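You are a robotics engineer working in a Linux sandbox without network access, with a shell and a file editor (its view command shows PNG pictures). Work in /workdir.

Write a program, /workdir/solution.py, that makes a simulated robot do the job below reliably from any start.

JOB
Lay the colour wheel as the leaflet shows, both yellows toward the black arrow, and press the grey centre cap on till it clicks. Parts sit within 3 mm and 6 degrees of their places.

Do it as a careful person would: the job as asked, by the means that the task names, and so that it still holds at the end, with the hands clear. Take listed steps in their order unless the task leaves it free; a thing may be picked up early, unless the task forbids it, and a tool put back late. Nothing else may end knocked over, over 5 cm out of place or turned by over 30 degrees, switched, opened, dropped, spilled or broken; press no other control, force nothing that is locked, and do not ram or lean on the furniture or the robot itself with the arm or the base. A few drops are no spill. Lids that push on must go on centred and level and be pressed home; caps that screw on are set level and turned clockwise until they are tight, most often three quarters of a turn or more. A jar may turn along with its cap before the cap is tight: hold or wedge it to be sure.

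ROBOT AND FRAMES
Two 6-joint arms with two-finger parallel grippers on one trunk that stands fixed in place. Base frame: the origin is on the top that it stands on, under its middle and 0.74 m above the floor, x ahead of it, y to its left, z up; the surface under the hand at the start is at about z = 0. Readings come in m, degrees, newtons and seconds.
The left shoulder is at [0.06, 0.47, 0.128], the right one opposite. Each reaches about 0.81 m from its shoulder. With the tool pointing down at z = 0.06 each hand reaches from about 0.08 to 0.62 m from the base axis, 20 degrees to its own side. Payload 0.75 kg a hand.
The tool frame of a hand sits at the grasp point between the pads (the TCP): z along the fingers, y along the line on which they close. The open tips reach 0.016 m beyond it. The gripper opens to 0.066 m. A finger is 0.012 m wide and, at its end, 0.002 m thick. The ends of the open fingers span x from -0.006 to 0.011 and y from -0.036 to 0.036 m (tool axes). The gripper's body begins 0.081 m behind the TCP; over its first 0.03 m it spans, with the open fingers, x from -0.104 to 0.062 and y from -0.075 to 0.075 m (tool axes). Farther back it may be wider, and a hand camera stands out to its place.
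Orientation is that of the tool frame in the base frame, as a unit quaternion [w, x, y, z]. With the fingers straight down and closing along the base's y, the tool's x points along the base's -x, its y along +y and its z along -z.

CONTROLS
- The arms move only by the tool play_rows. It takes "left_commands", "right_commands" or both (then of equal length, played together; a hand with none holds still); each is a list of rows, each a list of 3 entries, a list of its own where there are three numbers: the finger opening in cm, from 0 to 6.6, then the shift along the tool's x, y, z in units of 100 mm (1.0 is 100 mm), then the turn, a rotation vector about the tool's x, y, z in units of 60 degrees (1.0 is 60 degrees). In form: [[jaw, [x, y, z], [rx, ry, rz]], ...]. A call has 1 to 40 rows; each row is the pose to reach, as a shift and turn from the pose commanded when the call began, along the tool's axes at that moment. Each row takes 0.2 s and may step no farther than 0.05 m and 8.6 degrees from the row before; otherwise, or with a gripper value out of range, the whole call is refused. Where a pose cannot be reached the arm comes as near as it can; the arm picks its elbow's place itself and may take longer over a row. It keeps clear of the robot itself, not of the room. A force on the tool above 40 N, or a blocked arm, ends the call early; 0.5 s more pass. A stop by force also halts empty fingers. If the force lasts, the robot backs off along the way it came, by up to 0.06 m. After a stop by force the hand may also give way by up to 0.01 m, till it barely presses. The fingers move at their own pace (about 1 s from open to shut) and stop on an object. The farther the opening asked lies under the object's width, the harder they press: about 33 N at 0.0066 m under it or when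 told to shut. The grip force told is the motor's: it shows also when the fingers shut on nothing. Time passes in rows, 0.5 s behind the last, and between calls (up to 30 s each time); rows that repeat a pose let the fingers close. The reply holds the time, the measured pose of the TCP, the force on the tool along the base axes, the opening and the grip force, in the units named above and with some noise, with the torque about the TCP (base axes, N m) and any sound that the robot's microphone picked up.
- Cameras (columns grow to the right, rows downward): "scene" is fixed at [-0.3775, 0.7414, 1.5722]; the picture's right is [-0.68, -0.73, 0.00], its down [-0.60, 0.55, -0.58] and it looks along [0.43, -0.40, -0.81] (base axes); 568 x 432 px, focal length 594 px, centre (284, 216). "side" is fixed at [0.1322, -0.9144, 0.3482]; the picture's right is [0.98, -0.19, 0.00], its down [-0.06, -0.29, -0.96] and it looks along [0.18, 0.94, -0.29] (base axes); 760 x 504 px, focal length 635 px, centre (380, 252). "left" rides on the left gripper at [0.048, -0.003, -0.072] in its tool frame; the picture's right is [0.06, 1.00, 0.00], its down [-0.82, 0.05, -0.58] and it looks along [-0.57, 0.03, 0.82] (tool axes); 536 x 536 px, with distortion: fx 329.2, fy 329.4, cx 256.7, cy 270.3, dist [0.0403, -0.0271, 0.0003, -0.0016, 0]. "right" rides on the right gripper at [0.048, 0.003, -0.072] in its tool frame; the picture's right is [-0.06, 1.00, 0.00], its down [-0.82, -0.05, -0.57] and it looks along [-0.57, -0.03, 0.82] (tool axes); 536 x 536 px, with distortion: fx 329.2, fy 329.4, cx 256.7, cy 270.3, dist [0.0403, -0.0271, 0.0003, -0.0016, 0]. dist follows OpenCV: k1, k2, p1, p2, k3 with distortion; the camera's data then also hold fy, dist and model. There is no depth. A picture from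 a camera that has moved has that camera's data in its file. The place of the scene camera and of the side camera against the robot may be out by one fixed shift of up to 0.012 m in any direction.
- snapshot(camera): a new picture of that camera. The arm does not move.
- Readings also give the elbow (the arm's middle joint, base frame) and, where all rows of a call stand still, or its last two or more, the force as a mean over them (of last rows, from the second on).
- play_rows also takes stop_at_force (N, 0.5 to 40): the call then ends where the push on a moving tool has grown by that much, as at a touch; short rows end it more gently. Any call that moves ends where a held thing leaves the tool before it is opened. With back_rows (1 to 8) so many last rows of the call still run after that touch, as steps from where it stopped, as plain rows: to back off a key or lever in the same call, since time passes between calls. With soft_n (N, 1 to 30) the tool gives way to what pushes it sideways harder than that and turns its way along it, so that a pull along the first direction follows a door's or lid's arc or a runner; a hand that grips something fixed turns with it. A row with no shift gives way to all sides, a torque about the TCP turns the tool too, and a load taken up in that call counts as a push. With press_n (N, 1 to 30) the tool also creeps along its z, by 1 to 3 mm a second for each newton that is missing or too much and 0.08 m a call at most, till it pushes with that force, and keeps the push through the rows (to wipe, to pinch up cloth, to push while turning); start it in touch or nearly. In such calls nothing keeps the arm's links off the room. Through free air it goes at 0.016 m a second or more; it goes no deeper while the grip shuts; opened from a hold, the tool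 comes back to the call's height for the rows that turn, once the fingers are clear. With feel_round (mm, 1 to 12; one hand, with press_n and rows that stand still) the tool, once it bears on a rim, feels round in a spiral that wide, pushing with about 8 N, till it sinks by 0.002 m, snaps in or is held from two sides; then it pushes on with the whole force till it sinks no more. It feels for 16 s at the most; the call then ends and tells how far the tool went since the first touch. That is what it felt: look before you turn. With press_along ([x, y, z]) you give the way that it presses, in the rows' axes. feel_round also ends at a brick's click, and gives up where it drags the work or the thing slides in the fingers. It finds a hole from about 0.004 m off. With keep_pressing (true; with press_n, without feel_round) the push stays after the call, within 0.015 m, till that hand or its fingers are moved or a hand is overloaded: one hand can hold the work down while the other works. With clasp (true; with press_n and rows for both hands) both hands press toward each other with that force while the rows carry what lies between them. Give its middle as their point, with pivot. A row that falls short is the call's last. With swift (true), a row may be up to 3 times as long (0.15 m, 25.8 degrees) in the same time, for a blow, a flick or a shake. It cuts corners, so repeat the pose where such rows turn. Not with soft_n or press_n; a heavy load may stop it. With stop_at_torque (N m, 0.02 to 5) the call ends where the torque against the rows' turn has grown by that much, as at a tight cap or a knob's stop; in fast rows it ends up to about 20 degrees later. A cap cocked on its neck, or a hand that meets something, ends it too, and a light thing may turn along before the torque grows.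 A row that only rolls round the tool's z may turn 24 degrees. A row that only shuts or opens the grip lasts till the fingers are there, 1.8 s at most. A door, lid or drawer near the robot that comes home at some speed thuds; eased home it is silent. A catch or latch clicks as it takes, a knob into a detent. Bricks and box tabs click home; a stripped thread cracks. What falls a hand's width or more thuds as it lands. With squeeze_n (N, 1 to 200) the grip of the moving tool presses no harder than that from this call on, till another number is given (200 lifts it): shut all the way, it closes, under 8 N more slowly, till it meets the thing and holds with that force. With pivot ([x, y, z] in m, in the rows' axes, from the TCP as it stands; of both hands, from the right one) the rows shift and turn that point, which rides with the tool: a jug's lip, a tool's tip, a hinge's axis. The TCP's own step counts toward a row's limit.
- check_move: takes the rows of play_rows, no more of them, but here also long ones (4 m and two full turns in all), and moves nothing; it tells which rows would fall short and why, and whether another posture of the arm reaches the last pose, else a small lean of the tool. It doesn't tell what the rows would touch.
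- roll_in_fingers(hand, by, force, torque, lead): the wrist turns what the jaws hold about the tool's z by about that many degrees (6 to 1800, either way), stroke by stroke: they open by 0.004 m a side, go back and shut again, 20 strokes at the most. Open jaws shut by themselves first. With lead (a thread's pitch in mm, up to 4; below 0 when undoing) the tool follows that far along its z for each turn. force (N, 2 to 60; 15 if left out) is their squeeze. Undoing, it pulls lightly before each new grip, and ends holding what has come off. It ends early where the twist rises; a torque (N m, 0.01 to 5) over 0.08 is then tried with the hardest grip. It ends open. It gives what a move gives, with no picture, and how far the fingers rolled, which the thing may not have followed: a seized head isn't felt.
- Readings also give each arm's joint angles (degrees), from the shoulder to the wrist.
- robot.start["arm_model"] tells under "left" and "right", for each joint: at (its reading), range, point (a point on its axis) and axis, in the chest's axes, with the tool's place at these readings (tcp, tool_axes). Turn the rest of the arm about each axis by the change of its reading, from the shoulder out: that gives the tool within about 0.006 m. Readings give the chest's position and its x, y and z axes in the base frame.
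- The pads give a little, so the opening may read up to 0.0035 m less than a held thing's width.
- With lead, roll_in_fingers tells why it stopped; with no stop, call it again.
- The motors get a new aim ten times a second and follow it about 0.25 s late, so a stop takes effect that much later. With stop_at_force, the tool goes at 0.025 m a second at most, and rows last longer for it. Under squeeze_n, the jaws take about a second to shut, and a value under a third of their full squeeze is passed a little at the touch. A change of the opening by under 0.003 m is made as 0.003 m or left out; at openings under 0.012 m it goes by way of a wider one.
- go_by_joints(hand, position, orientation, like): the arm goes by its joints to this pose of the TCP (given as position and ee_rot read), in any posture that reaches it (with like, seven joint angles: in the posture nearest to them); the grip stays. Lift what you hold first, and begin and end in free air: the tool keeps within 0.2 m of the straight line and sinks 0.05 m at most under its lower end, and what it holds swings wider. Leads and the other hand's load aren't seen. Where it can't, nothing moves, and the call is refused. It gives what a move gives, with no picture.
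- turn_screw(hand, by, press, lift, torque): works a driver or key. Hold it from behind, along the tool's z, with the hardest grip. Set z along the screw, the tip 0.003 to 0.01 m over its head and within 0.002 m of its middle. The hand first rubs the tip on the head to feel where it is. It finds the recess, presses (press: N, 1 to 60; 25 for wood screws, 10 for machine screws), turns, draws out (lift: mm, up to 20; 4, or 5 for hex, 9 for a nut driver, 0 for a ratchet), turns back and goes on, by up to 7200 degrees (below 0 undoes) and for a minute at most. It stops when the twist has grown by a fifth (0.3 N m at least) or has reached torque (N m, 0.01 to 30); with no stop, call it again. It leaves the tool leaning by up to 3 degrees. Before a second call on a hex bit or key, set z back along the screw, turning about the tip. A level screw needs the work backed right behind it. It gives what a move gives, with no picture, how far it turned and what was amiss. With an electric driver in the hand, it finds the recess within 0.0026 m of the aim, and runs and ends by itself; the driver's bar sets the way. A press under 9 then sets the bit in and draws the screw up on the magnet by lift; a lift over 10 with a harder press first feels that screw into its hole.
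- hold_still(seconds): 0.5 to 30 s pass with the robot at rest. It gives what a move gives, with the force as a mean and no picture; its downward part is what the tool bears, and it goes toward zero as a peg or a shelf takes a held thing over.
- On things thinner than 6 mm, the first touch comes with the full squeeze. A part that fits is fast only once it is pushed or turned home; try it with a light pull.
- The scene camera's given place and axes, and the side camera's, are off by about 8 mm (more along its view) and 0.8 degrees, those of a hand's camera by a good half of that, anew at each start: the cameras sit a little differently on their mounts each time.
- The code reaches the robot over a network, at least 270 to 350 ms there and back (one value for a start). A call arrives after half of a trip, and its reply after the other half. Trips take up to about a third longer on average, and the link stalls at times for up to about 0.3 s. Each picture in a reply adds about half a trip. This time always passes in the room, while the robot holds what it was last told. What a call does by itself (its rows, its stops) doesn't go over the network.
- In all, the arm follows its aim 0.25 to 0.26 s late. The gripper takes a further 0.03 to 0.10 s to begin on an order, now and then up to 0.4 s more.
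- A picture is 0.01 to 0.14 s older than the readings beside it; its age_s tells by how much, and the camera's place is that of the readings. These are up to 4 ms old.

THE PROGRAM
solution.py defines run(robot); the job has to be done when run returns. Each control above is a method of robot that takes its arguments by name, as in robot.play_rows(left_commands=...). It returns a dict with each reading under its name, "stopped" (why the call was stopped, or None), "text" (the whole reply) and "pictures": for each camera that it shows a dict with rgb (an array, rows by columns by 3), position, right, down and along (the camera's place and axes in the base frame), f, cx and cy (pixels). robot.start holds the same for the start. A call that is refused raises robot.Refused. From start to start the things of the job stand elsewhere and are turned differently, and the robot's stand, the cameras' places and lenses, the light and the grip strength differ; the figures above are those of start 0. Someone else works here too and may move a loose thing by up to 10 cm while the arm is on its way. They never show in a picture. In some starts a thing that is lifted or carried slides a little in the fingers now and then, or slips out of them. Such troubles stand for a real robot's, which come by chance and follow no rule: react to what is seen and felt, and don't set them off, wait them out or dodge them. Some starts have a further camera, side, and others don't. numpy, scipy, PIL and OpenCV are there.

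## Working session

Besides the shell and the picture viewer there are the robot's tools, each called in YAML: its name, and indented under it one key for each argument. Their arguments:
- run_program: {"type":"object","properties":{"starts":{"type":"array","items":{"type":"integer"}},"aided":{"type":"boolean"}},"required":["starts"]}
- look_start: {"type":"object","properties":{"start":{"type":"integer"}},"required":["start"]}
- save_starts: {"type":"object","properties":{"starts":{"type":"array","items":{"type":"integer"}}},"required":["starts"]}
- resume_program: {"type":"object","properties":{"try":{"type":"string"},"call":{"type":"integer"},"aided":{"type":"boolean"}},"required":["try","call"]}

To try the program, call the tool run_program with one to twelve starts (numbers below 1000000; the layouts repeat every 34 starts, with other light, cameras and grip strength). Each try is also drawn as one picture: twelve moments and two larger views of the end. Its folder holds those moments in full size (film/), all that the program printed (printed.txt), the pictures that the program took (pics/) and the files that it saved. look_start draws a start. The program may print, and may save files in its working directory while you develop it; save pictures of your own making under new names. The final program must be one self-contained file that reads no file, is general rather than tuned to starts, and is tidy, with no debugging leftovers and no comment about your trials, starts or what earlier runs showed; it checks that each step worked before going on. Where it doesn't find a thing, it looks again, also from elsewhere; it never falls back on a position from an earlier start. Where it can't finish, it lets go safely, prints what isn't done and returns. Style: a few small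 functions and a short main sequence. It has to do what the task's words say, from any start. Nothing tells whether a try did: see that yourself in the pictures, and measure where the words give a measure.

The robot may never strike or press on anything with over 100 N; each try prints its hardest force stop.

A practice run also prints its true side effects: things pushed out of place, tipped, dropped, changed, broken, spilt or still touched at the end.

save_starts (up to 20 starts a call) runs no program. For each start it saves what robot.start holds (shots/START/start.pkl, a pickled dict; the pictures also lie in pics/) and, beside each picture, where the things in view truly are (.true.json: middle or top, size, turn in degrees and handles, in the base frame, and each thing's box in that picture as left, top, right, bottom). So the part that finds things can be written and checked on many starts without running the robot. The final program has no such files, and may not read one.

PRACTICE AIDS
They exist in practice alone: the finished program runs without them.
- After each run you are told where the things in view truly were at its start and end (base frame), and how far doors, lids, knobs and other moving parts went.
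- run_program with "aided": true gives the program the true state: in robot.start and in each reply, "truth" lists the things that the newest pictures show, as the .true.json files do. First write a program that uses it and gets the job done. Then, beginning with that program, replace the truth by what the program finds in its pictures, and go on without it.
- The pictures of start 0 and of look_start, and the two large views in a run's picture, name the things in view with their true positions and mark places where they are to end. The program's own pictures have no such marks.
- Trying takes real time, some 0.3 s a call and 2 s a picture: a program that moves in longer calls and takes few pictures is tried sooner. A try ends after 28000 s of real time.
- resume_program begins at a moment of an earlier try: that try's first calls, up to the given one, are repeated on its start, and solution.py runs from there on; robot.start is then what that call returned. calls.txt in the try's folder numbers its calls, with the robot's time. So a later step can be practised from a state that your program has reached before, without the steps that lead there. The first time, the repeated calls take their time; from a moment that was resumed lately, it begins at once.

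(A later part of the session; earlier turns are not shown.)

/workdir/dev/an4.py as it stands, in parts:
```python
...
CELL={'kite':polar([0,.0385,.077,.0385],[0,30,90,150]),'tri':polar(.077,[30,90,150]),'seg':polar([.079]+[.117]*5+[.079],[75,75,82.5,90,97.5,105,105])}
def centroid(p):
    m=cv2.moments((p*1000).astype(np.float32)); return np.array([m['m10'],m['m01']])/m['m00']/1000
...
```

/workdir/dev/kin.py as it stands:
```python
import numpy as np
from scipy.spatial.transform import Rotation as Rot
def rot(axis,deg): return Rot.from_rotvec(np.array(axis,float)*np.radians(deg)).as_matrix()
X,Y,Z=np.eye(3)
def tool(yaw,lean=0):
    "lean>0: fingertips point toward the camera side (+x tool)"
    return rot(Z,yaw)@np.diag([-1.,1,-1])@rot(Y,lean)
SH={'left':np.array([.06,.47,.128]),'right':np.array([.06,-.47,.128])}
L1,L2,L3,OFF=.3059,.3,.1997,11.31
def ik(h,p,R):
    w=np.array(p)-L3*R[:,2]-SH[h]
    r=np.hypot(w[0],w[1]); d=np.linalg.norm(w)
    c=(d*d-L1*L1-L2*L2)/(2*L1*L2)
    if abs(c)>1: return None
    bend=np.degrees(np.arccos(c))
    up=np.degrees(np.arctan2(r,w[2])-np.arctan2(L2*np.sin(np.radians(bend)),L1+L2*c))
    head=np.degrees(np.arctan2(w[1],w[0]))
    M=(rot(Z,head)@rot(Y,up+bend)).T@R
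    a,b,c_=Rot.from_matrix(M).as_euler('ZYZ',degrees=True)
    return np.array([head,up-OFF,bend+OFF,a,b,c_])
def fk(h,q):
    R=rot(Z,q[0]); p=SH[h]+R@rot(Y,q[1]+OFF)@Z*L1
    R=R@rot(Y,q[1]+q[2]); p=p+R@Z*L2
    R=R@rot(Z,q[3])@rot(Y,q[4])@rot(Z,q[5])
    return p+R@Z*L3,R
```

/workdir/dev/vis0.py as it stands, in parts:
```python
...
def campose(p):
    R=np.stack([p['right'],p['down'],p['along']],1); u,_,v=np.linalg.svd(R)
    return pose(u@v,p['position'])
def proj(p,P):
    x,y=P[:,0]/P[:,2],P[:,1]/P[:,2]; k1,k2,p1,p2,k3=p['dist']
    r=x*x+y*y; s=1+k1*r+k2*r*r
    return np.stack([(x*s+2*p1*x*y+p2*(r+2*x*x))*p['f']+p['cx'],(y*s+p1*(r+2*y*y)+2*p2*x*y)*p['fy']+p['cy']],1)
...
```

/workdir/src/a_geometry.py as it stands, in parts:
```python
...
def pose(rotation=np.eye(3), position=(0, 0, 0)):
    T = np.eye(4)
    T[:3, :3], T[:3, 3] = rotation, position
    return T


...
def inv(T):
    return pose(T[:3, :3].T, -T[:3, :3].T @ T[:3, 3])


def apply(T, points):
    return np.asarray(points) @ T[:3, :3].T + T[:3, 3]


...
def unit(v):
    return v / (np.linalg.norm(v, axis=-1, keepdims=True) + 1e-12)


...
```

```bash
cd /workdir; cat dev/explore_base.py; cat dev/vis0.py; cat dev/an4.py
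```

```text
import pickle, time
np.set_printoptions(precision=2,suppress=True,linewidth=200)
LOG=[]
def quat(q): return Rot.from_quat([q[1],q[2],q[3],q[0]]).as_matrix()
def toq(R):
    q=Rot.from_matrix(R).as_quat(); return [q[3],q[0],q[1],q[2]]
class Arm:
    def __init__(s,robot,hand):
        s.r=robot; s.h=hand; s.last=robot.start
        s.p=np.array(robot.start[hand+'_position']); s.R=tool(0); s.jaw=6.6
    def rep(s,out,tag):
        s.last=out
        s.mp=np.array(out[s.h+'_position']); s.mR=quat(out[s.h+'_ee_rot'])
        e=s.mp-s.p
        er=Rot.from_matrix(s.mR@s.R.T).as_rotvec(degrees=True)
        qc=ik(s.h,s.p,s.R); qm=ik(s.h,s.mp,s.mR)
        dq=qm-qc if qc is not None and qm is not None else None
        print(tag,s.h[0],'cmd',(s.p*1000).round(1),'err',(e*1000).round(1),er.round(2),'dq',dq,'F',out[s.h+'_ft_force'],'gap',out[s.h+'_finger_gap'],'t',out['time_s'],out['stopped'] or '', 'SHORT' if 'out of reach' in out['text'] else '')
        LOG.append(dict(tag=tag,hand=s.h,p=s.p,R=s.R,out={k:v for k,v in out.items() if k!='pictures'}))
        return out
    def jump(s,p,R,tag='jump'):
        s.p,s.R=np.array(p,float),R
        return s.rep(s.r.go_by_joints(hand=s.h,position=list(s.p),orientation=toq(R)),tag)
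    def wait(s,t=0.5,tag='wait'):
        return s.rep(s.r.hold_still(seconds=t),tag)
    def go(s,p,R=None,jaw=None,step=0.03,hold=0,tag='go',**kw):
        R=s.R if R is None else R; p=np.array(p,float)
        if jaw is not None: s.jaw=jaw
        d=s.R.T@(p-s.p); rv=Rot.from_matrix(s.R.T@R).as_rotvec(degrees=True)
        n=int(max(1,np.ceil(np.linalg.norm(d)/step),np.ceil(np.linalg.norm(rv)/8)))
        rows=[[s.jaw,list(d*10*min(k,n)/n),list(rv/60*min(k,n)/n)] for k in range(1,n+1+hold)]
        out=s.r.play_rows(**{s.h+'_commands':rows},**kw)
        s.p,s.R=p,R
        return s.rep(out,tag)
    def snap(s,tag='',cam=None):
        out=s.r.snapshot(camera=cam or s.h)
        pics={c:{k:v[k] for k in v} for c,v in out['pictures'].items()}
        LOG.append(dict(tag=tag,hand=s.h,p=s.p,R=s.R,last={k:v for k,v in s.last.items() if k!='pictures'},out={k:v for k,v in out.items() if k!='pictures'},pics=pics))
        return out
def save(): pickle.dump(LOG,open('log.pkl','wb'))
def jmove(s,q,jaw=None,hold=0,tag='jm',quiet=True,**kw):
    q0=ik(s.h,s.p,s.R); q=np.array(q,float)
    if jaw is not None: s.jaw=jaw
    n=1
    while True:
        W=[fk(s.h,q0+(q-q0)*k/n) for k in range(n+1)]
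        if all(np.linalg.norm(a[0]-b[0])<.04 and Rot.from_matrix(a[1].T@b[1]).magnitude()<np.radians(8) for a,b in zip(W,W[1:])): break
        n+=1
    W=W[1:]+[W[-1]]*hold
    while W:
        c,W=W[:20],W[20:]
        rows=[[s.jaw,list(s.R.T@(p-s.p)*10),list(Rot.from_matrix(s.R.T@R).as_rotvec(degrees=True)/60)] for p,R in c]
        out=s.r.play_rows(**{s.h+'_commands':rows},**kw)
        s.p,s.R=c[-1]; s.rep(out,tag)
        if 'out of reach' in out['text'] or out['stopped']:
            print('!!',out['stopped'],[l for l in out['text'].split('\n') if 'reach' in l]); s.jump(s.mp,s.mR); break
    return out
Arm.jmove=jmove
import sys
sys.stdout=open('out.txt','w')
def save():
    pickle.dump(LOG,open('log.pkl','wb')); sys.stdout.flush()
def qrows(s,Q,jaw=None,tag='q',**kw):
    if jaw is not None: s.jaw=jaw
    c=[fk(s.h,q) for q in Q]
    rows=[[s.jaw,list(s.R.T@(p-s.p)*10),list(Rot.from_matrix(s.R.T@R).as_rotvec(degrees=True)/60)] for p,R in c]
    out=s.r.play_rows(**{s.h+'_commands':rows},**kw)
    s.p,s.R=c[-1]; return s.rep(out,tag)
Arm.qrows=qrows
def view(h,head,r,z,lean,yaw=0):
    head=head if h=='left' else -head
    p=SH[h]*[1,1,0]+rot(Z,head)@[r,0,z]
    return ik(h,p,tool(head+yaw,lean))
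import numpy as np, cv2, pickle, sys
sys.path.insert(0,'/workdir/dev')
from kin import *
from scipy.ndimage import map_coordinates
np.set_printoptions(precision=2,suppress=True,linewidth=200)
def pose(R,p):
    T=np.eye(4); T[:3,:3]=R; T[:3,3]=p; return T
def campose(p):
    R=np.stack([p['right'],p['down'],p['along']],1); u,_,v=np.linalg.svd(R)
    return pose(u@v,p['position'])
def proj(p,P):
    x,y=P[:,0]/P[:,2],P[:,1]/P[:,2]; k1,k2,p1,p2,k3=p['dist']
    r=x*x+y*y; s=1+k1*r+k2*r*r
    return np.stack([(x*s+2*p1*x*y+p2*(r+2*x*x))*p['f']+p['cx'],(y*s+p1*(r+2*y*y)+2*p2*x*y)*p['fy']+p['cy']],1)
def ap(T,P): return P@T[:3,:3].T+T[:3,3]
def inset(poly,d):
    poly=np.array(poly,float); e=np.roll(poly,-1,0)-poly; n=np.stack([-e[:,1],e[:,0]],1)/np.linalg.norm(e,axis=1)[:,None]
    m=np.roll(n,1,0)
    return poly+d*(n+m)/(1+(n*m).sum(1))[:,None]
def pol(r,a): return [r*np.cos(np.radians(a)),r*np.sin(np.radians(a))]
def pockets(Rt=.077,Ri=.0797,Ro=.117,w=.002,nf=4):
    kite=inset([[0,0],pol(Rt/2,30),pol(Rt,90),pol(Rt/2,150)],w)
    tri=inset([pol(Rt,30),pol(Rt,90),pol(Rt,150)],w)
    seg=inset([pol(Ri,75)]+[pol(Ro,a) for a in np.linspace(75,105,nf+1)]+[pol(Ri,105)],w)
    out=[]
    for k in range(3): out.append(kite@rot(Z,-120*k)[:2,:2].T)
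    for k in range(3): out.append(tri@rot(Z,-60-120*k)[:2,:2].T)
    for k in range(12): out.append(seg@rot(Z,-30*k)[:2,:2].T)
    return out
def samples(polys,step=.003,margin=.002):
    P,N,I=[],[],[]
    for j,q in enumerate(polys):
        for i,(a,b) in enumerate(zip(q,np.roll(q,-1,0))):
            L=np.linalg.norm(b-a); t=(b-a)/L
            n=max(1,int((L-2*margin)/step))
            for s in (np.arange(n)+.5)/n:
                P.append([*(a+t*(margin+s*(L-2*margin))),0]); N.append([-t[1],t[0],0]); I.append((j,i))
    return np.array(P),np.array(N),np.array(I)
def search(p,g,T,P,N,rng):
    Pc=ap(T,P); u=proj(p,Pc); Tn=np.cross(N,Z)
    t=proj(p,ap(T,P+Tn*1e-4))-u; t/=np.linalg.norm(t,axis=1)[:,None]
    n=np.stack([-t[:,1],t[:,0]],1); d=proj(p,ap(T,P+N*1e-4))-u; n*=np.sign((n*d).sum(1))[:,None]
    s=np.arange(-rng-1,rng+1.01,.5)
    uv=u[:,None]+n[:,None]*s[None,:,None]
    pr=sum(map_coordinates(g,[uv[...,1]+k*t[:,1:2],uv[...,0]+k*t[:,0:1]],order=1,mode='nearest') for k in(-1,0,1))/3
    gr=pr[:,:-2]-pr[:,2:]; s=s[1:-1]
    k=gr[:,1:-1].argmax(1)+1; i=np.arange(len(k)); a,b,c=gr[i,k-1],gr[i,k],gr[i,k+1]
    off=s[k]+.25*(a-c)/np.minimum(a-2*b+c,-1e-6)
    ok=(b>8)&(b>=a)&(b>=c)&(Pc[:,2]>.02)&(u>4).all(1)&(u<531).all(1)&(np.hypot(Pc[:,0],Pc[:,1])<1.2*Pc[:,2])&(pr[:,-1]>45)
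    return u,n,off,ok
def fit(p,T,P,N,rs=(12,8,5,3,2,2)):
    g=cv2.GaussianBlur(p['rgb'].astype(np.float32).mean(2),(0,0),.6)
    for r in rs:
        u,n,off,ok=search(p,g,T,P,N,r)
        tg=u+n*off[:,None]
        for it in range(4):
            u0=proj(p,ap(T,P)); res=((tg-u0)*n).sum(1)
            J=np.stack([((proj(p,ap(T@dT(e*1e-5),P))-u0)*n).sum(1)/1e-5 for e in np.eye(6)],1)
            w=ok/(1+(res/(r/5))**2)
            x=np.linalg.solve(J.T@(J*w[:,None])+np.eye(6)*1e-3,J.T@(w*res)); T=T@dT(x)
    return T,res,ok,tg,n
def dT(x): return pose(Rot.from_rotvec(x[3:]).as_matrix(),x[:3])
def coarse(p,T,polys):
    g=p['rgb'].astype(np.float32).mean(2)
    s=.001; a=np.arange(-.19,.19,s); gx,gy=np.meshgrid(a,a)
    Pc=ap(T,np.stack([gx.ravel(),gy.ravel(),0*gx.ravel()],1)); m=proj(p,Pc); m[np.hypot(Pc[:,0],Pc[:,1])>1.2*Pc[:,2]]=-9
    m=m.reshape(len(a),len(a),2).astype(np.float32)
    im=cv2.remap(g,m[...,0],m[...,1],cv2.INTER_LINEAR); val=(im>45).astype(np.float32)
    hp=(im-cv2.GaussianBlur(im*val,(0,0),6)/(cv2.GaussianBlur(val,(0,0),6)+1e-3))*val
    best=None
    for yaw in np.arange(-8,8.1,2):
      for sc in (.88,.94,1,1.06,1.12):
        t=np.ones((280,280),np.float32)
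        for q in polys: cv2.fillPoly(t,[np.round(((q*sc)@rot(Z,yaw)[:2,:2].T/s+140)*16).astype(np.int32)],0,cv2.LINE_8,4)
        t-=cv2.GaussianBlur(t,(0,0),6)
        r=cv2.matchTemplate(hp,t,cv2.TM_CCORR)/np.linalg.norm(t); _,v,_,l=cv2.minMaxLoc(r)
        if best is None or v>best[0]: best=(v,yaw,sc,l)
    v,yaw,sc,l=best
    T=T@pose(rot(Z,yaw),[(l[0]+140)*s-.19,(l[1]+140)*s-.19,0]); T[:3,3]/=sc
    return T
exec(open('src/a_geometry.py').read())
import pickle,sys
sys.path.insert(0,'dev')
import vis0
from scipy.ndimage import map_coordinates
np.set_printoptions(precision=2,suppress=True,linewidth=200)
CELL={'kite':polar([0,.0385,.077,.0385],[0,30,90,150]),'tri':polar(.077,[30,90,150]),'seg':polar([.079]+[.117]*5+[.079],[75,75,82.5,90,97.5,105,105])}
def centroid(p):
    m=cv2.moments((p*1000).astype(np.float32)); return np.array([m['m10'],m['m01']])/m['m00']/1000
for k,c in CELL.items(): print(k,centroid(c)*1000,centroid(inset(c,.0026))*1000,np.ptp(inset(c,.0026),axis=0)*1000)
L=[l for l in pickle.load(open('runs/009_start10/log.pkl','rb')) if 'pics' in l]
truth={0:(.29,.317,-98),1:(.182,.26,-38),3:(.346,-.467,1),4:(.281,-.293,85)}
def edges(out,h,cam,knob=None):
    P,N,S=along_outline(out,.002,.002); vis=((cam[:2]-P)*N).sum(1)>0
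    return P,N,vis
def srch(p,img,T,P,Tn,Dn,r):
    u=vis0.proj(p,apply(T,P)); t=unit(vis0.proj(p,apply(T,P+Tn*1e-4))-u); n=np.c_[-t[:,1],t[:,0]]
    s=np.arange(-r-1,r+1.01,.5); uv=u[:,None]+n[:,None]*s[None,:,None]
    pr=np.stack([map_coordinates(img[...,c],[uv[...,1],uv[...,0]],order=1,mode='nearest') for c in range(3)],-1)
    g=np.linalg.norm((pr[:,2:]-pr[:,:-2]),axis=2); s=s[1:-1]
    k=g[:,1:-1].argmax(1)+1; i=np.arange(len(k)); a,b,c=g[i,k-1],g[i,k],g[i,k+1]
    off=s[k]+.25*(a-c)/np.minimum(a-2*b+c,-1e-6)
    return u+n*off[:,None],n,(b>7)&(b>=a)&(b>=c)&(u>4).all(1)&(u<531).all(1)
def model(kind,g,cam):
    d,h,ky,kr,kh=g/1000
    out=inset(CELL[kind],d); P,N,vis=edges(inset(CELL[kind],.0026),h,cam); P=P-N*(d-.0026)
    Tn=np.c_[-N[:,1],N[:,0],0*N[:,0]]
    c=polar(1,np.arange(0,360,10)); ct=np.c_[-c[:,1],c[:,0],0*c[:,0]]; k0=np.array([0,ky])
    facing=(unit(cam[:2]-k0)*c).sum(1)
    return np.vstack([at_height(P,h),at_height(P[vis],0),at_height(k0+c[facing>.3]*kr,h),at_height(k0+c[facing<-.3]*kr,kh)]),np.vstack([Tn,Tn[vis],ct[facing>.3],ct[facing<-.3]])
sheet=[]
for row,(x,y,yaw) in truth.items():
    kind=L[row*6]['tag']; g=np.array([2.6,10,centroid(CELL[kind])[1]*1000,6.5,27])
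    o=inset(CELL[kind],.0026); mid=(o.max(0)+o.min(0))/2
    Ts=[];V=[]
    for l in L[row*6:row*6+6]:
        p=l['pics'][l['hand']]; C=vis0.campose(p); T=inv(C)@flat(x,y,yaw)@shift(-mid[0],-mid[1])
        img=cv2.GaussianBlur(p['rgb'].astype(np.float32),(0,0),.6)
        rgb=img/img.sum(2,keepdims=True); mask=(rgb[...,2]>.2)&(img.max(2)>70)&(rgb[...,1]<.27) if row else rgb[...,1]<.24
        # silhouette overlap search
        def sil(v):
            m=np.zeros((536,536),np.uint8); TT=T@shift(*mid)@from_vector(np.r_[v[:3]/1000,v[4],v[5],v[3]])@shift(*-mid)
            cv2.fillConvexPoly(m,cv2.convexHull(np.round(vis0.proj(p,apply(TT,np.vstack([at_height(o,0),at_height(o,.01)])))).astype(np.int32)),1)
            return -(m*(2.*mask-1+.4)).sum(),TT
        from scipy.optimize import minimize
        best=min((minimize(lambda v:sil(np.r_[v,0,0])[0],np.array([a,b,0,0.]),method='Nelder-Mead',options=dict(initial_simplex=np.array([a,b,0,0.])+np.vstack([np.zeros(4),np.eye(4)*5]),xatol=.1)) for a,b in((0,0),(8,0),(-8,0),(0,8),(0,-8))),key=lambda r:r.fun)
        Ts.append(sil(np.r_[best.x,0,0])[1]); V.append((p,img))
    for r in (7,5,4,3,3,2,2):
        cams=[inv(T)[:3,3] for T in Ts]
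        obs=[srch(p,img,T,*model(kind,g,cam),None,r) for (p,img),T,cam in zip(V,Ts,cams)]
        def res(v):
            gg=g+np.r_[0,v[:4]] if r<6 else g
            return np.concatenate([((vis0.proj(p,apply(T@from_vector(v[4+6*i:10+6*i]*[.001,.001,.001,1,1,1]),model(kind,gg,cam)[0]))-tg)*n).sum(1)*ok for i,((p,img),T,cam,(tg,n,ok)) in enumerate(zip(V,Ts,cams,obs))]+[v*.1])
        v=least_squares(res,np.zeros(40),loss='cauchy',f_scale=r/5,max_nfev=10).x
        if r<6: g=g+np.r_[0,v[:4]]
        Ts=[T@from_vector(v[4+6*i:10+6*i]*[.001,.001,.001,1,1,1]) for i,T in enumerate(Ts)]
    print(kind,g,[np.round((vis0.campose(p)@T)[2,3]*1000,1) for (p,_),T in zip(V,Ts)])
    ims=[]
    for (p,img),T in zip(V,Ts):
        im=cv2.resize(p['rgb'][...,::-1],None,fx=2,fy=2); u=vis0.proj(p,apply(T,model(kind,g,inv(T)[:3,3])[0]))*2+.5
        for a in u: cv2.circle(im,(int(round(a[0])),int(round(a[1]))),1,(0,255,0),-1)
        c=u.mean(0).astype(int).clip(160,900); ims.append(im[c[1]-160:c[1]+160,c[0]-160:c[0]+160])
    sheet.append(np.hstack(ims))
cv2.imwrite('v/a.jpg',np.vstack(sheet),[1,92])
```

View /workdir/start0/pics/000_scene.png

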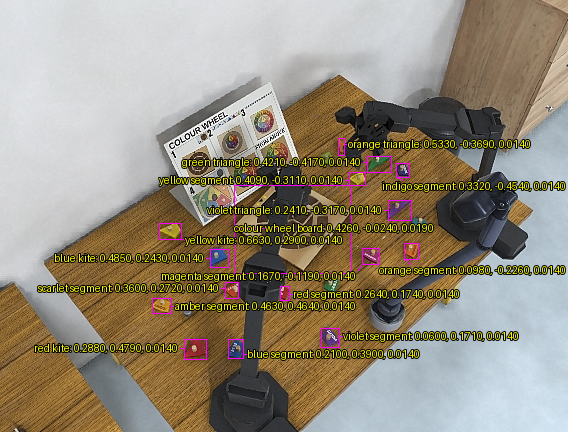

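```bash
cd /workdir; python - <<'E'
s=open('dev/an4.py').read()
s=s.replace("facing=(unit(cam[:2]-k0)*c).sum(1)","facing=(unit(cam[:2]-centroid(CELL[kind]))*c).sum(1)")
open('dev/an4.py','w').write(s)
E
time python dev/an4.py
```

```text
kite [ 0.   32.08] [ 0.   31.67] [59.58 68.8 ]
tri [ 0.   51.33] [ 0.   52.07] [113.96  32.9 ]
seg [-0.   97.25] [-0.   97.17] [54.1  35.49]
kite [ 2.6   9.62 36.28  6.49 24.81] [np.float64(-1.8), np.float64(-2.3), np.float64(0.3), np.float64(-0.6), np.float64(2.9), np.float64(-3.7)]
seg [ 2.6   9.6  96.12  7.57 25.48] [np.float64(-3.1), np.float64(-2.9), np.float64(2.0), np.float64(-4.9), np.float64(-0.4), np.float64(-5.0)]
tri [ 2.6   9.88 55.4   6.42 25.07] [np.float64(-2.0), np.float64(-9.9), np.float64(10.2), np.float64(9.8), np.float64(-4.7), np.float64(-2.0)]
seg [ 2.6  10.08 96.83  8.29 25.39] [np.float64(2.1), np.float64(-18.8), np.float64(5.7), np.float64(13.9), np.float64(11.3), np.float64(-4.2)]
real	0m25.656s
user	0m44.126s
sys	0m0.096s
```

View /workdir/v/a.jpg

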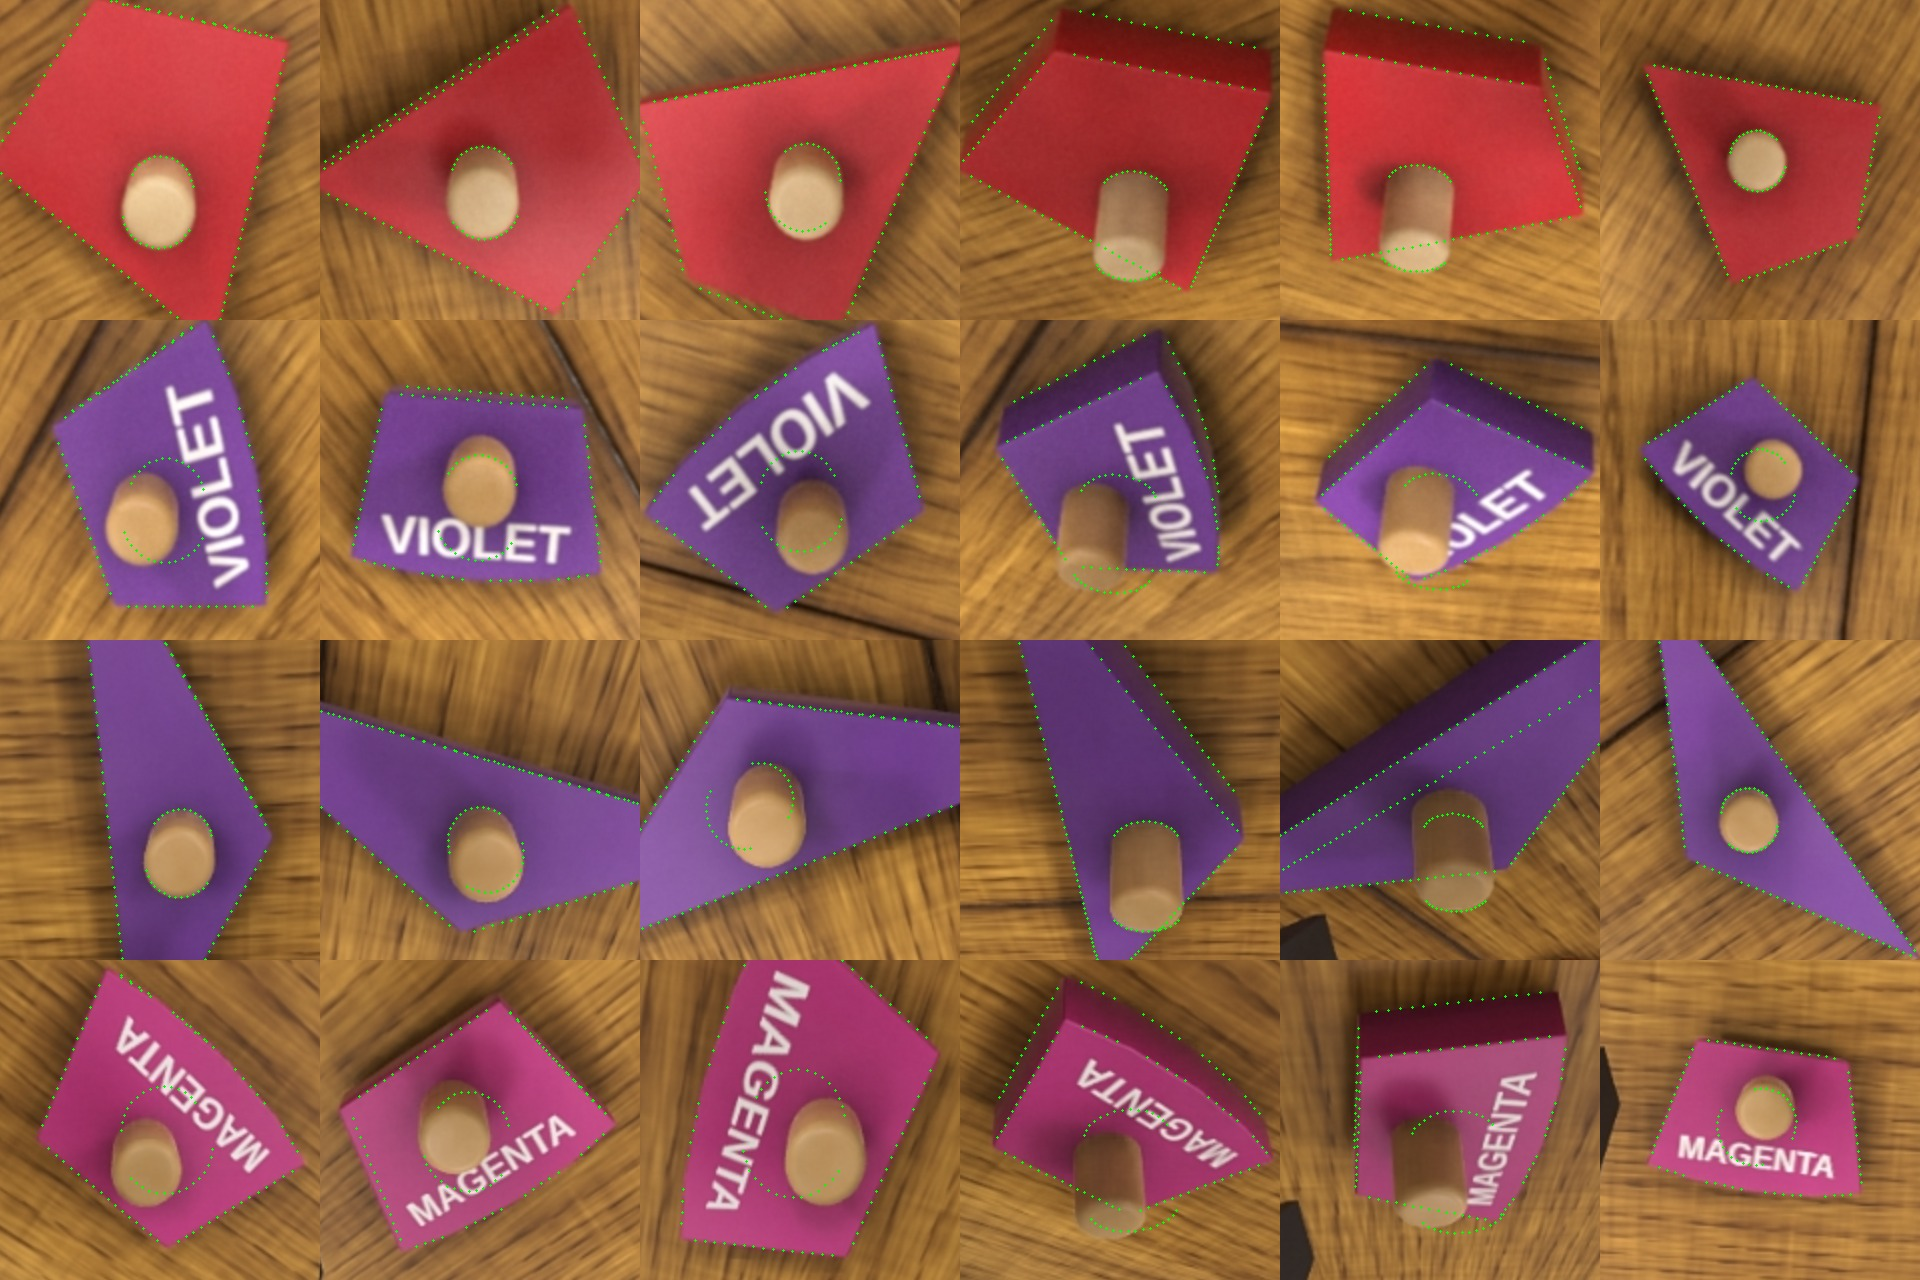

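```bash
cd /workdir; sed -i "s/g=np.array(\[2.6,10,centroid(CELL\[kind\])\[1\]\*1000,6.5,27\])/g=np.array([2.6,10,dict(kite=36.2,tri=55.4,seg=90)[kind],6.5,25.5])/" dev/an4.py; time python dev/an4.py; python - <<'E'
import pickle,cv2,numpy as np
L=[l for l in pickle.load(open('/workdir/runs/009_start10/log.pkl','rb')) if 'pics' in l]
ims=[]
for l in L[12:18]:
    p=l['pics'][l['hand']]; print(l['tag'],p['position'],p['along'])
    ims.append(p['rgb'][...,::-1])
cv2.imwrite('/workdir/v/b.jpg',np.vstack([np.hstack(ims[:3]),np.hstack(ims[3:])]),[1,92])
E
```

```text
kite [ 0.   32.08] [ 0.   31.67] [59.58 68.8 ]
tri [ 0.   51.33] [ 0.   52.07] [113.96  32.9 ]
seg [-0.   97.25] [-0.   97.17] [54.1  35.49]
kite [ 2.6   9.62 36.28  6.49 24.81] [np.float64(-1.8), np.float64(-2.3), np.float64(0.4), np.float64(-0.6), np.float64(2.9), np.float64(-3.7)]
seg [ 2.6   9.69 91.49  6.43 25.12] [np.float64(-2.8), np.float64(-4.3), np.float64(-2.3), np.float64(-4.6), np.float64(-0.9), np.float64(-5.3)]
tri [ 2.6   9.98 55.46  6.44 25.07] [np.float64(-2.3), np.float64(-10.0), np.float64(-2.0), np.float64(9.8), np.float64(-4.6), np.float64(-2.3)]
seg [ 2.6  10.12 91.32  6.43 25.55] [np.float64(1.7), np.float64(4.0), np.float64(4.9), np.float64(13.7), np.float64(11.3), np.float64(1.5)]
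cap [0.441  0.2163 0.1434] [ 0.4935 -0.2803 -0.8233]
cap [0.4644 0.1657 0.1293] [ 0.0801  0.5809 -0.8101]
cap [0.4946 0.223  0.1303] [-0.4595 -0.3596 -0.8122]
cap [0.3862 0.2498 0.0869] [ 0.7623 -0.4658 -0.4494]
cap [0.3825 0.156  0.0921] [ 0.7886  0.438  -0.4316]
cap [0.4789 0.1869 0.1589] [-0.1333  0.1608 -0.9779]
real	0m22.085s
user	0m37.392s
sys	0m0.072s
```

View /workdir/v/b.jpg

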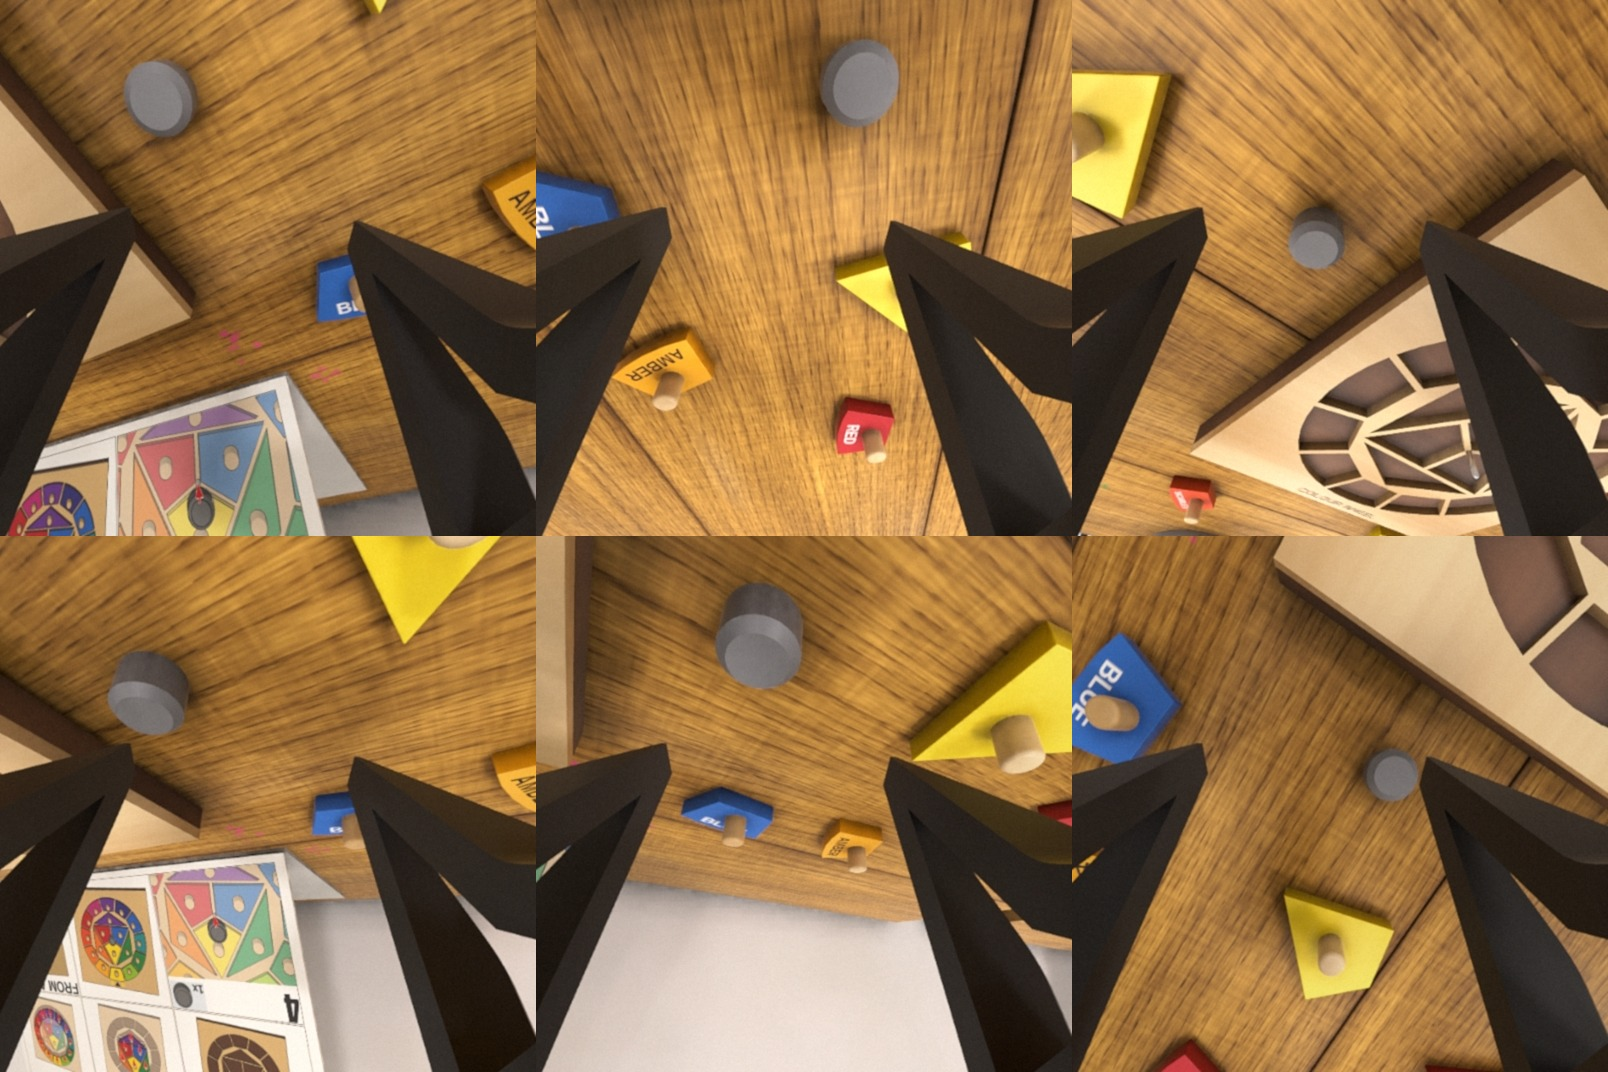

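```bash
cd /workdir; python - <<'E'
import pickle,cv2,numpy as np
L=[l for l in pickle.load(open('/workdir/runs/004_start10/log.pkl','rb')) if 'pics' in l]
ims=[]
for l in L:
    p=l['pics'][l['hand']]; print(l['tag'],l['hand'],l['last'][l['hand']+'_finger_gap'],l['last'][l['hand']+'_position'],l['last'][l['hand']+'_ee_rot'],p['position'],p['along'], list(p.keys()))
    im=(255*(p['rgb'][...,::-1]/255.)**.5).astype(np.uint8).copy()
    ims.append(im)
print(len(ims))
cv2.imwrite('/workdir/v/b.jpg',np.vstack([np.hstack(ims[:2]),np.hstack(ims[2:4])]),[1,92])
E
```

```text
Traceback (most recent call last):
  File "<stdin>", line 5, in <module>
KeyError: 'last'
```

View /workdir/v/b.jpg

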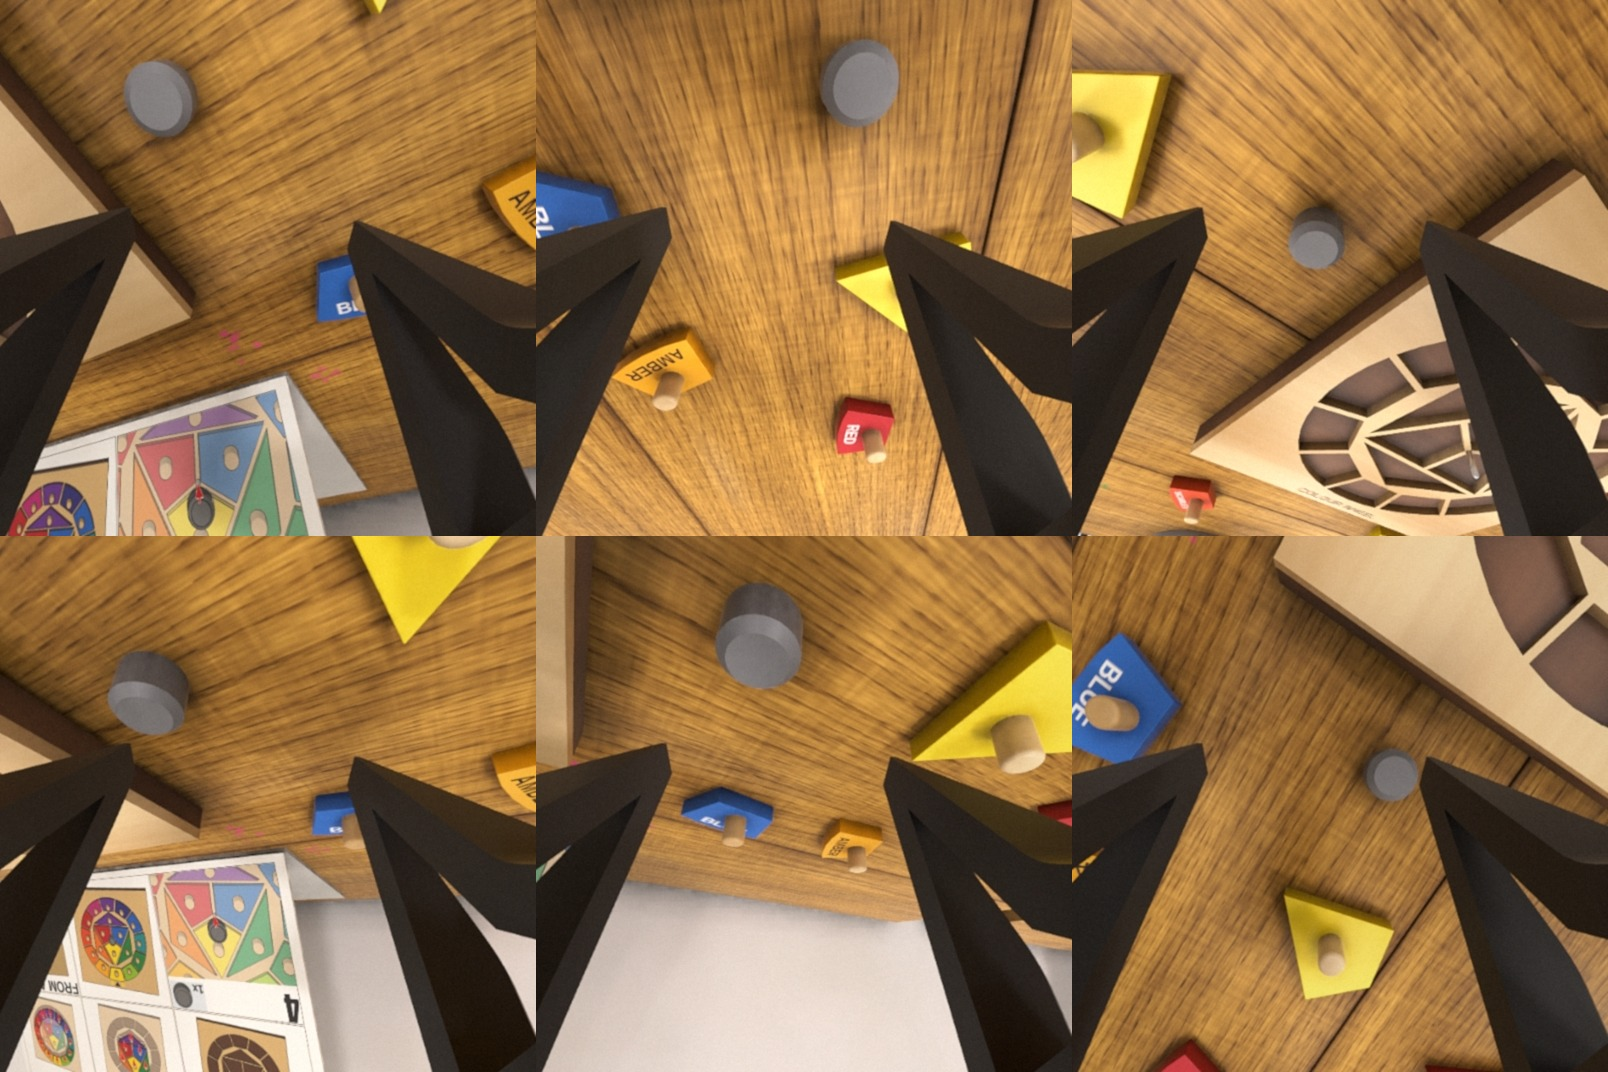

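```bash
cd /workdir; python - <<'E'
import pickle,cv2,numpy as np
L=[l for l in pickle.load(open('/workdir/runs/004_start10/log.pkl','rb')) if 'pics' in l]
ims=[]
for l in L:
    p=l['pics'][l['hand']] if l['hand'] in l['pics'] else None
    if p is None: continue
    print(l['tag'],l['hand'],p['position'],p['along'])
    im=(255*(p['rgb'][...,::-1]/255.)**.5).astype(np.uint8).copy()
    ims.append(im)
print(len(ims),list(p.keys()))
cv2.imwrite('/workdir/v/b.jpg',np.vstack([np.hstack(ims[:2]),np.hstack(ims[2:4])]),[1,92])
s=pickle.load(open('/workdir/shots/10/start.pkl','rb'))
print({k:v for k,v in s.items() if k not in('pictures','text','arm_model')})
print({k:v for k,v in s['pictures']['left'].items() if k!='rgb'})
E
```

```text
a left [ 0.244  -0.0069  0.2629] [ 0.564   0.0518 -0.8241]
closed left [ 0.2441 -0.0067  0.2637] [ 0.5639  0.0532 -0.8241]
12 left [ 0.2436 -0.006   0.267 ] [ 0.5635  0.0529 -0.8244]
30 left [ 0.2434 -0.0061  0.2675] [ 0.563   0.0506 -0.8249]
top left [ 0.2716 -0.0017  0.2757] [ 0.4985  0.0373 -0.8661]
top2 left [ 0.2954 -0.0031  0.226 ] [ 0.4884  0.0463 -0.8714]
y0 left [ 0.2163 -0.0026  0.1344] [ 0.8977  0.0446 -0.4383]
y-60 left [0.235  0.0405 0.1466] [ 0.672  -0.4656 -0.576 ]
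y-120 left [0.2769 0.0428 0.1702] [ 0.1689 -0.4933 -0.8533]
y60 left [ 0.2389 -0.0413  0.1481] [ 0.6256  0.5255 -0.5767]
low left [ 2.528e-01 -1.000e-04  1.203e-01] [ 0.9002  0.0348 -0.4341]
low2 left [ 0.2518 -0.0007  0.12  ] [ 0.9009  0.0327 -0.4329]
12 ['position', 'right', 'down', 'along', 'f', 'cx', 'cy', 'fy', 'dist', 'model', 'age_s', 'rgb']
{'stopped': None, 'time_s': 0.0, 'left_position': [0.3508, 0.0317, 0.2132], 'left_ee_rot': [-0.005, 0.003, 1.0, 0.008], 'left_ft_force': [-1.3, 2.3, -1.5], 'left_ft_torque': [-0.11, -0.07, 0.01], 'left_finger_gap': 0.066, 'left_grasp_force': 0.1, 'left_joint angles': [56.4, 43.7, 0.0, 24.9, 0.0, 112.4, 56.1], 'left_elbow': [0.199, 0.2608, 0.304], 'right_position': [0.4213, -0.2959, 0.2151], 'right_ee_rot': [-0.007, -0.002, 1.0, -0.002], 'right_ft_force': [0.2, 0.8, 0.5], 'right_ft_torque': [-0.02, 0.05, 0.0], 'right_finger_gap': 0.066, 'right_grasp_force': 0.0, 'right_joint angles': [25.7, 8.7, 0.0, 81.5, 0.2, 90.8, 25.4], 'right_elbow': [0.154, -0.425, 0.416], 'chest position': [0.0, -0.0, 0.1279], 'chest axes': [[1.0, 0.0, 0.0], [0.0, 1.0, 0.0], [0.0, 0.0, 1.0]]}
{'position': array([0.3042, 0.0268, 0.2854]), 'right': array([-0.0543,  0.9984,  0.0144]), 'down': array([0.8218, 0.0366, 0.5686]), 'along': array([ 0.5673,  0.0427, -0.8225]), 'f': 329.2, 'cx': 256.7, 'cy': 270.3, 'fy': 329.4, 'dist': array([ 0.0403, -0.0271,  0.0003, -0.0016,  0.    ]), 'model': 'radial', 'age_s': 0.034}
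```

View /workdir/v/b.jpg

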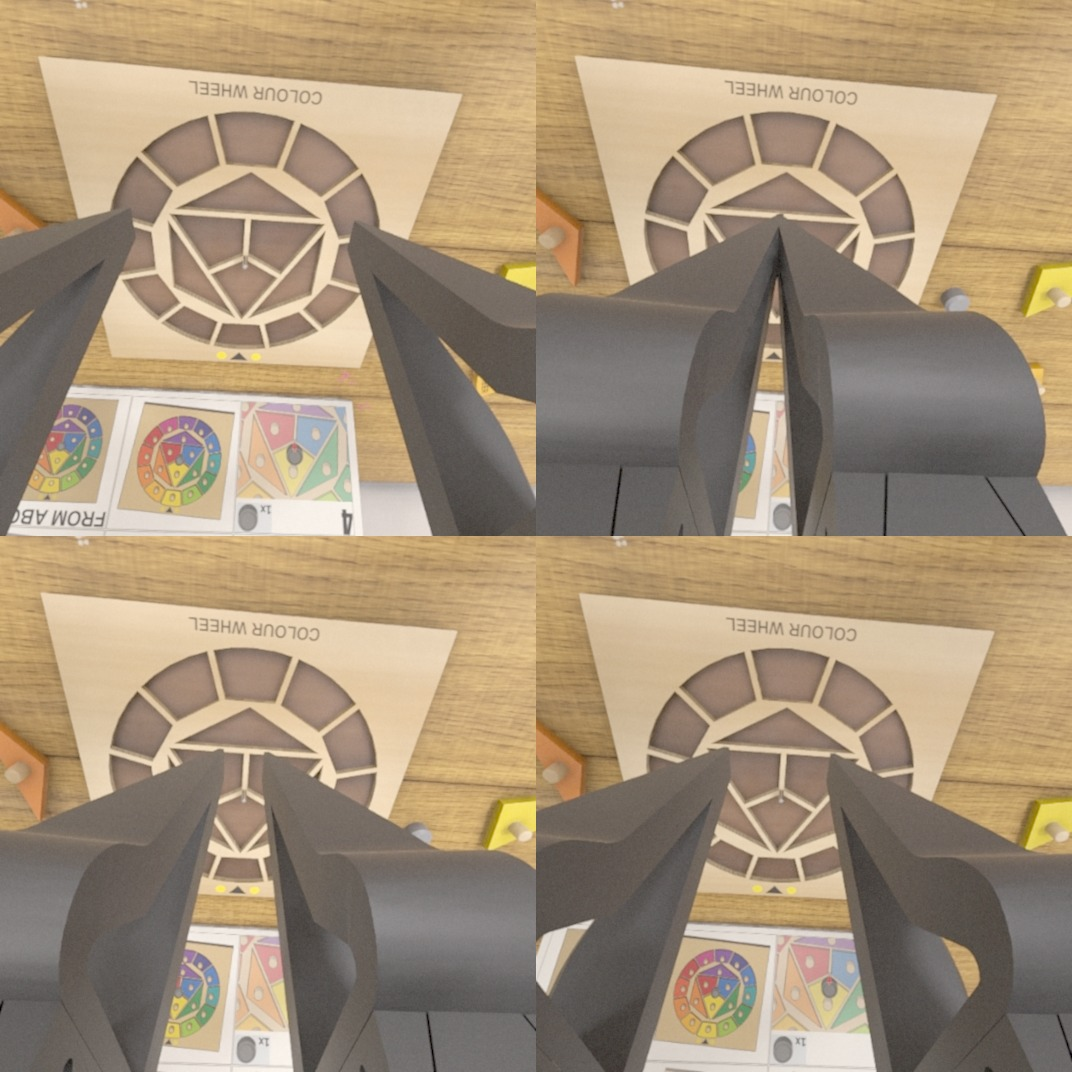

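```bash
cd /workdir; cat > dev/an5.py <<'E'
exec(open('src/a_geometry.py').read())
import pickle,sys
sys.path.insert(0,'dev')
import vis0
np.set_printoptions(precision=2,suppress=True,linewidth=200)
ims=[]
for s in range(34):
    st=pickle.load(open(f'shots/{s}/start.pkl','rb'))
    for h in('left','right'):
        p=st['pictures'][h]; w,x,y,z=st[h+'_ee_rot']
        T=pose(Rotation.from_quat([x,y,z,w]).as_matrix(),st[h+'_position']); M=inv(T)@vis0.campose(p)
        u=vis0.proj(p,apply(inv(M),[[.005,-.033,.016],[.005,.033,.016],[-.003,-.033,.016],[-.003,.033,.016]]))
        if s<8: print(s,h,M[:3,3]*1000,M[:3,2],M[:3,0],p['f'],p['cx'],p['cy'],p['dist'],p['rgb'].shape)
        im=p['rgb'][...,::-1].copy()
        for a in u: cv2.circle(im,(int(round(a[0])),int(round(a[1]))),2,(0,255,0),-1)
        if s<12: ims.append(im[160:290,90:410])
cv2.imwrite('v/a.jpg',np.vstack([np.hstack(ims[i:i+4]) for i in range(0,24,4)]),[1,92])
E
python dev/an5.py
```

```text
0 left [ 47.    -2.47 -71.97] [-0.57  0.03  0.82] [0.06 1.   0.  ] 329.2 256.7 270.3 [ 0.04 -0.03  0.   -0.    0.  ] (536, 536, 3)
0 right [ 48.16   2.72 -71.64] [-0.57 -0.04  0.82] [-0.06  1.    0.  ] 329.2 256.7 270.3 [ 0.04 -0.03  0.   -0.    0.  ] (536, 536, 3)
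1 left [ 47.26  -3.13 -71.57] [-0.57  0.03  0.82] [ 0.06  1.   -0.  ] 329.2 256.7 270.3 [ 0.04 -0.03  0.   -0.    0.  ] (536, 536, 3)
1 right [ 48.11   3.41 -71.85] [-0.57 -0.03  0.82] [-0.06  1.    0.  ] 329.2 256.7 270.3 [ 0.04 -0.03  0.   -0.    0.  ] (536, 536, 3)
2 left [ 47.66  -3.53 -71.67] [-0.57  0.04  0.82] [ 0.06  1.   -0.  ] 329.2 256.7 270.3 [ 0.04 -0.03  0.   -0.    0.  ] (536, 536, 3)
2 right [ 47.41   3.32 -71.77] [-0.57 -0.04  0.82] [-0.06  1.    0.  ] 329.2 256.7 270.3 [ 0.04 -0.03  0.   -0.    0.  ] (536, 536, 3)
3 left [ 46.55  -2.52 -71.16] [-0.57  0.03  0.82] [0.06 1.   0.  ] 329.2 256.7 270.3 [ 0.04 -0.03  0.   -0.    0.  ] (536, 536, 3)
3 right [ 48.16   2.62 -72.05] [-0.57 -0.03  0.82] [-0.06  1.   -0.  ] 329.2 256.7 270.3 [ 0.04 -0.03  0.   -0.    0.  ] (536, 536, 3)
4 left [ 47.86  -2.32 -71.55] [-0.57  0.04  0.82] [ 0.06  1.   -0.  ] 329.2 256.7 270.3 [ 0.04 -0.03  0.   -0.    0.  ] (536, 536, 3)
4 right [ 46.96   2.52 -71.56] [-0.57 -0.03  0.82] [-0.06  1.   -0.  ] 329.2 256.7 270.3 [ 0.04 -0.03  0.   -0.    0.  ] (536, 536, 3)
5 left [ 48.56  -2.93 -71.85] [-0.57  0.04  0.82] [ 0.06  1.   -0.  ] 329.2 256.7 270.3 [ 0.04 -0.03  0.   -0.    0.  ] (536, 536, 3)
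5 right [ 46.65   2.71 -71.78] [-0.57 -0.03  0.82] [-0.06  1.   -0.  ] 329.2 256.7 270.3 [ 0.04 -0.03  0.   -0.    0.  ] (536, 536, 3)
6 left [ 47.76  -2.48 -71.76] [-0.57  0.03  0.82] [ 0.06  1.   -0.  ] 329.2 256.7 270.3 [ 0.04 -0.03  0.   -0.    0.  ] (536, 536, 3)
6 right [ 46.81   2.31 -71.66] [-0.57 -0.04  0.82] [-0.06  1.    0.  ] 329.2 256.7 270.3 [ 0.04 -0.03  0.   -0.    0.  ] (536, 536, 3)
7 left [ 47.91  -3.76 -71.54] [-0.57  0.03  0.82] [ 0.06  1.   -0.  ] 329.2 256.7 270.3 [ 0.04 -0.03  0.   -0.    0.  ] (536, 536, 3)
7 right [ 47.3    3.87 -71.57] [-0.57 -0.03  0.82] [-0.06  1.    0.  ] 329.2 256.7 270.3 [ 0.04 -0.03  0.   -0.    0.  ] (536, 536, 3)
```

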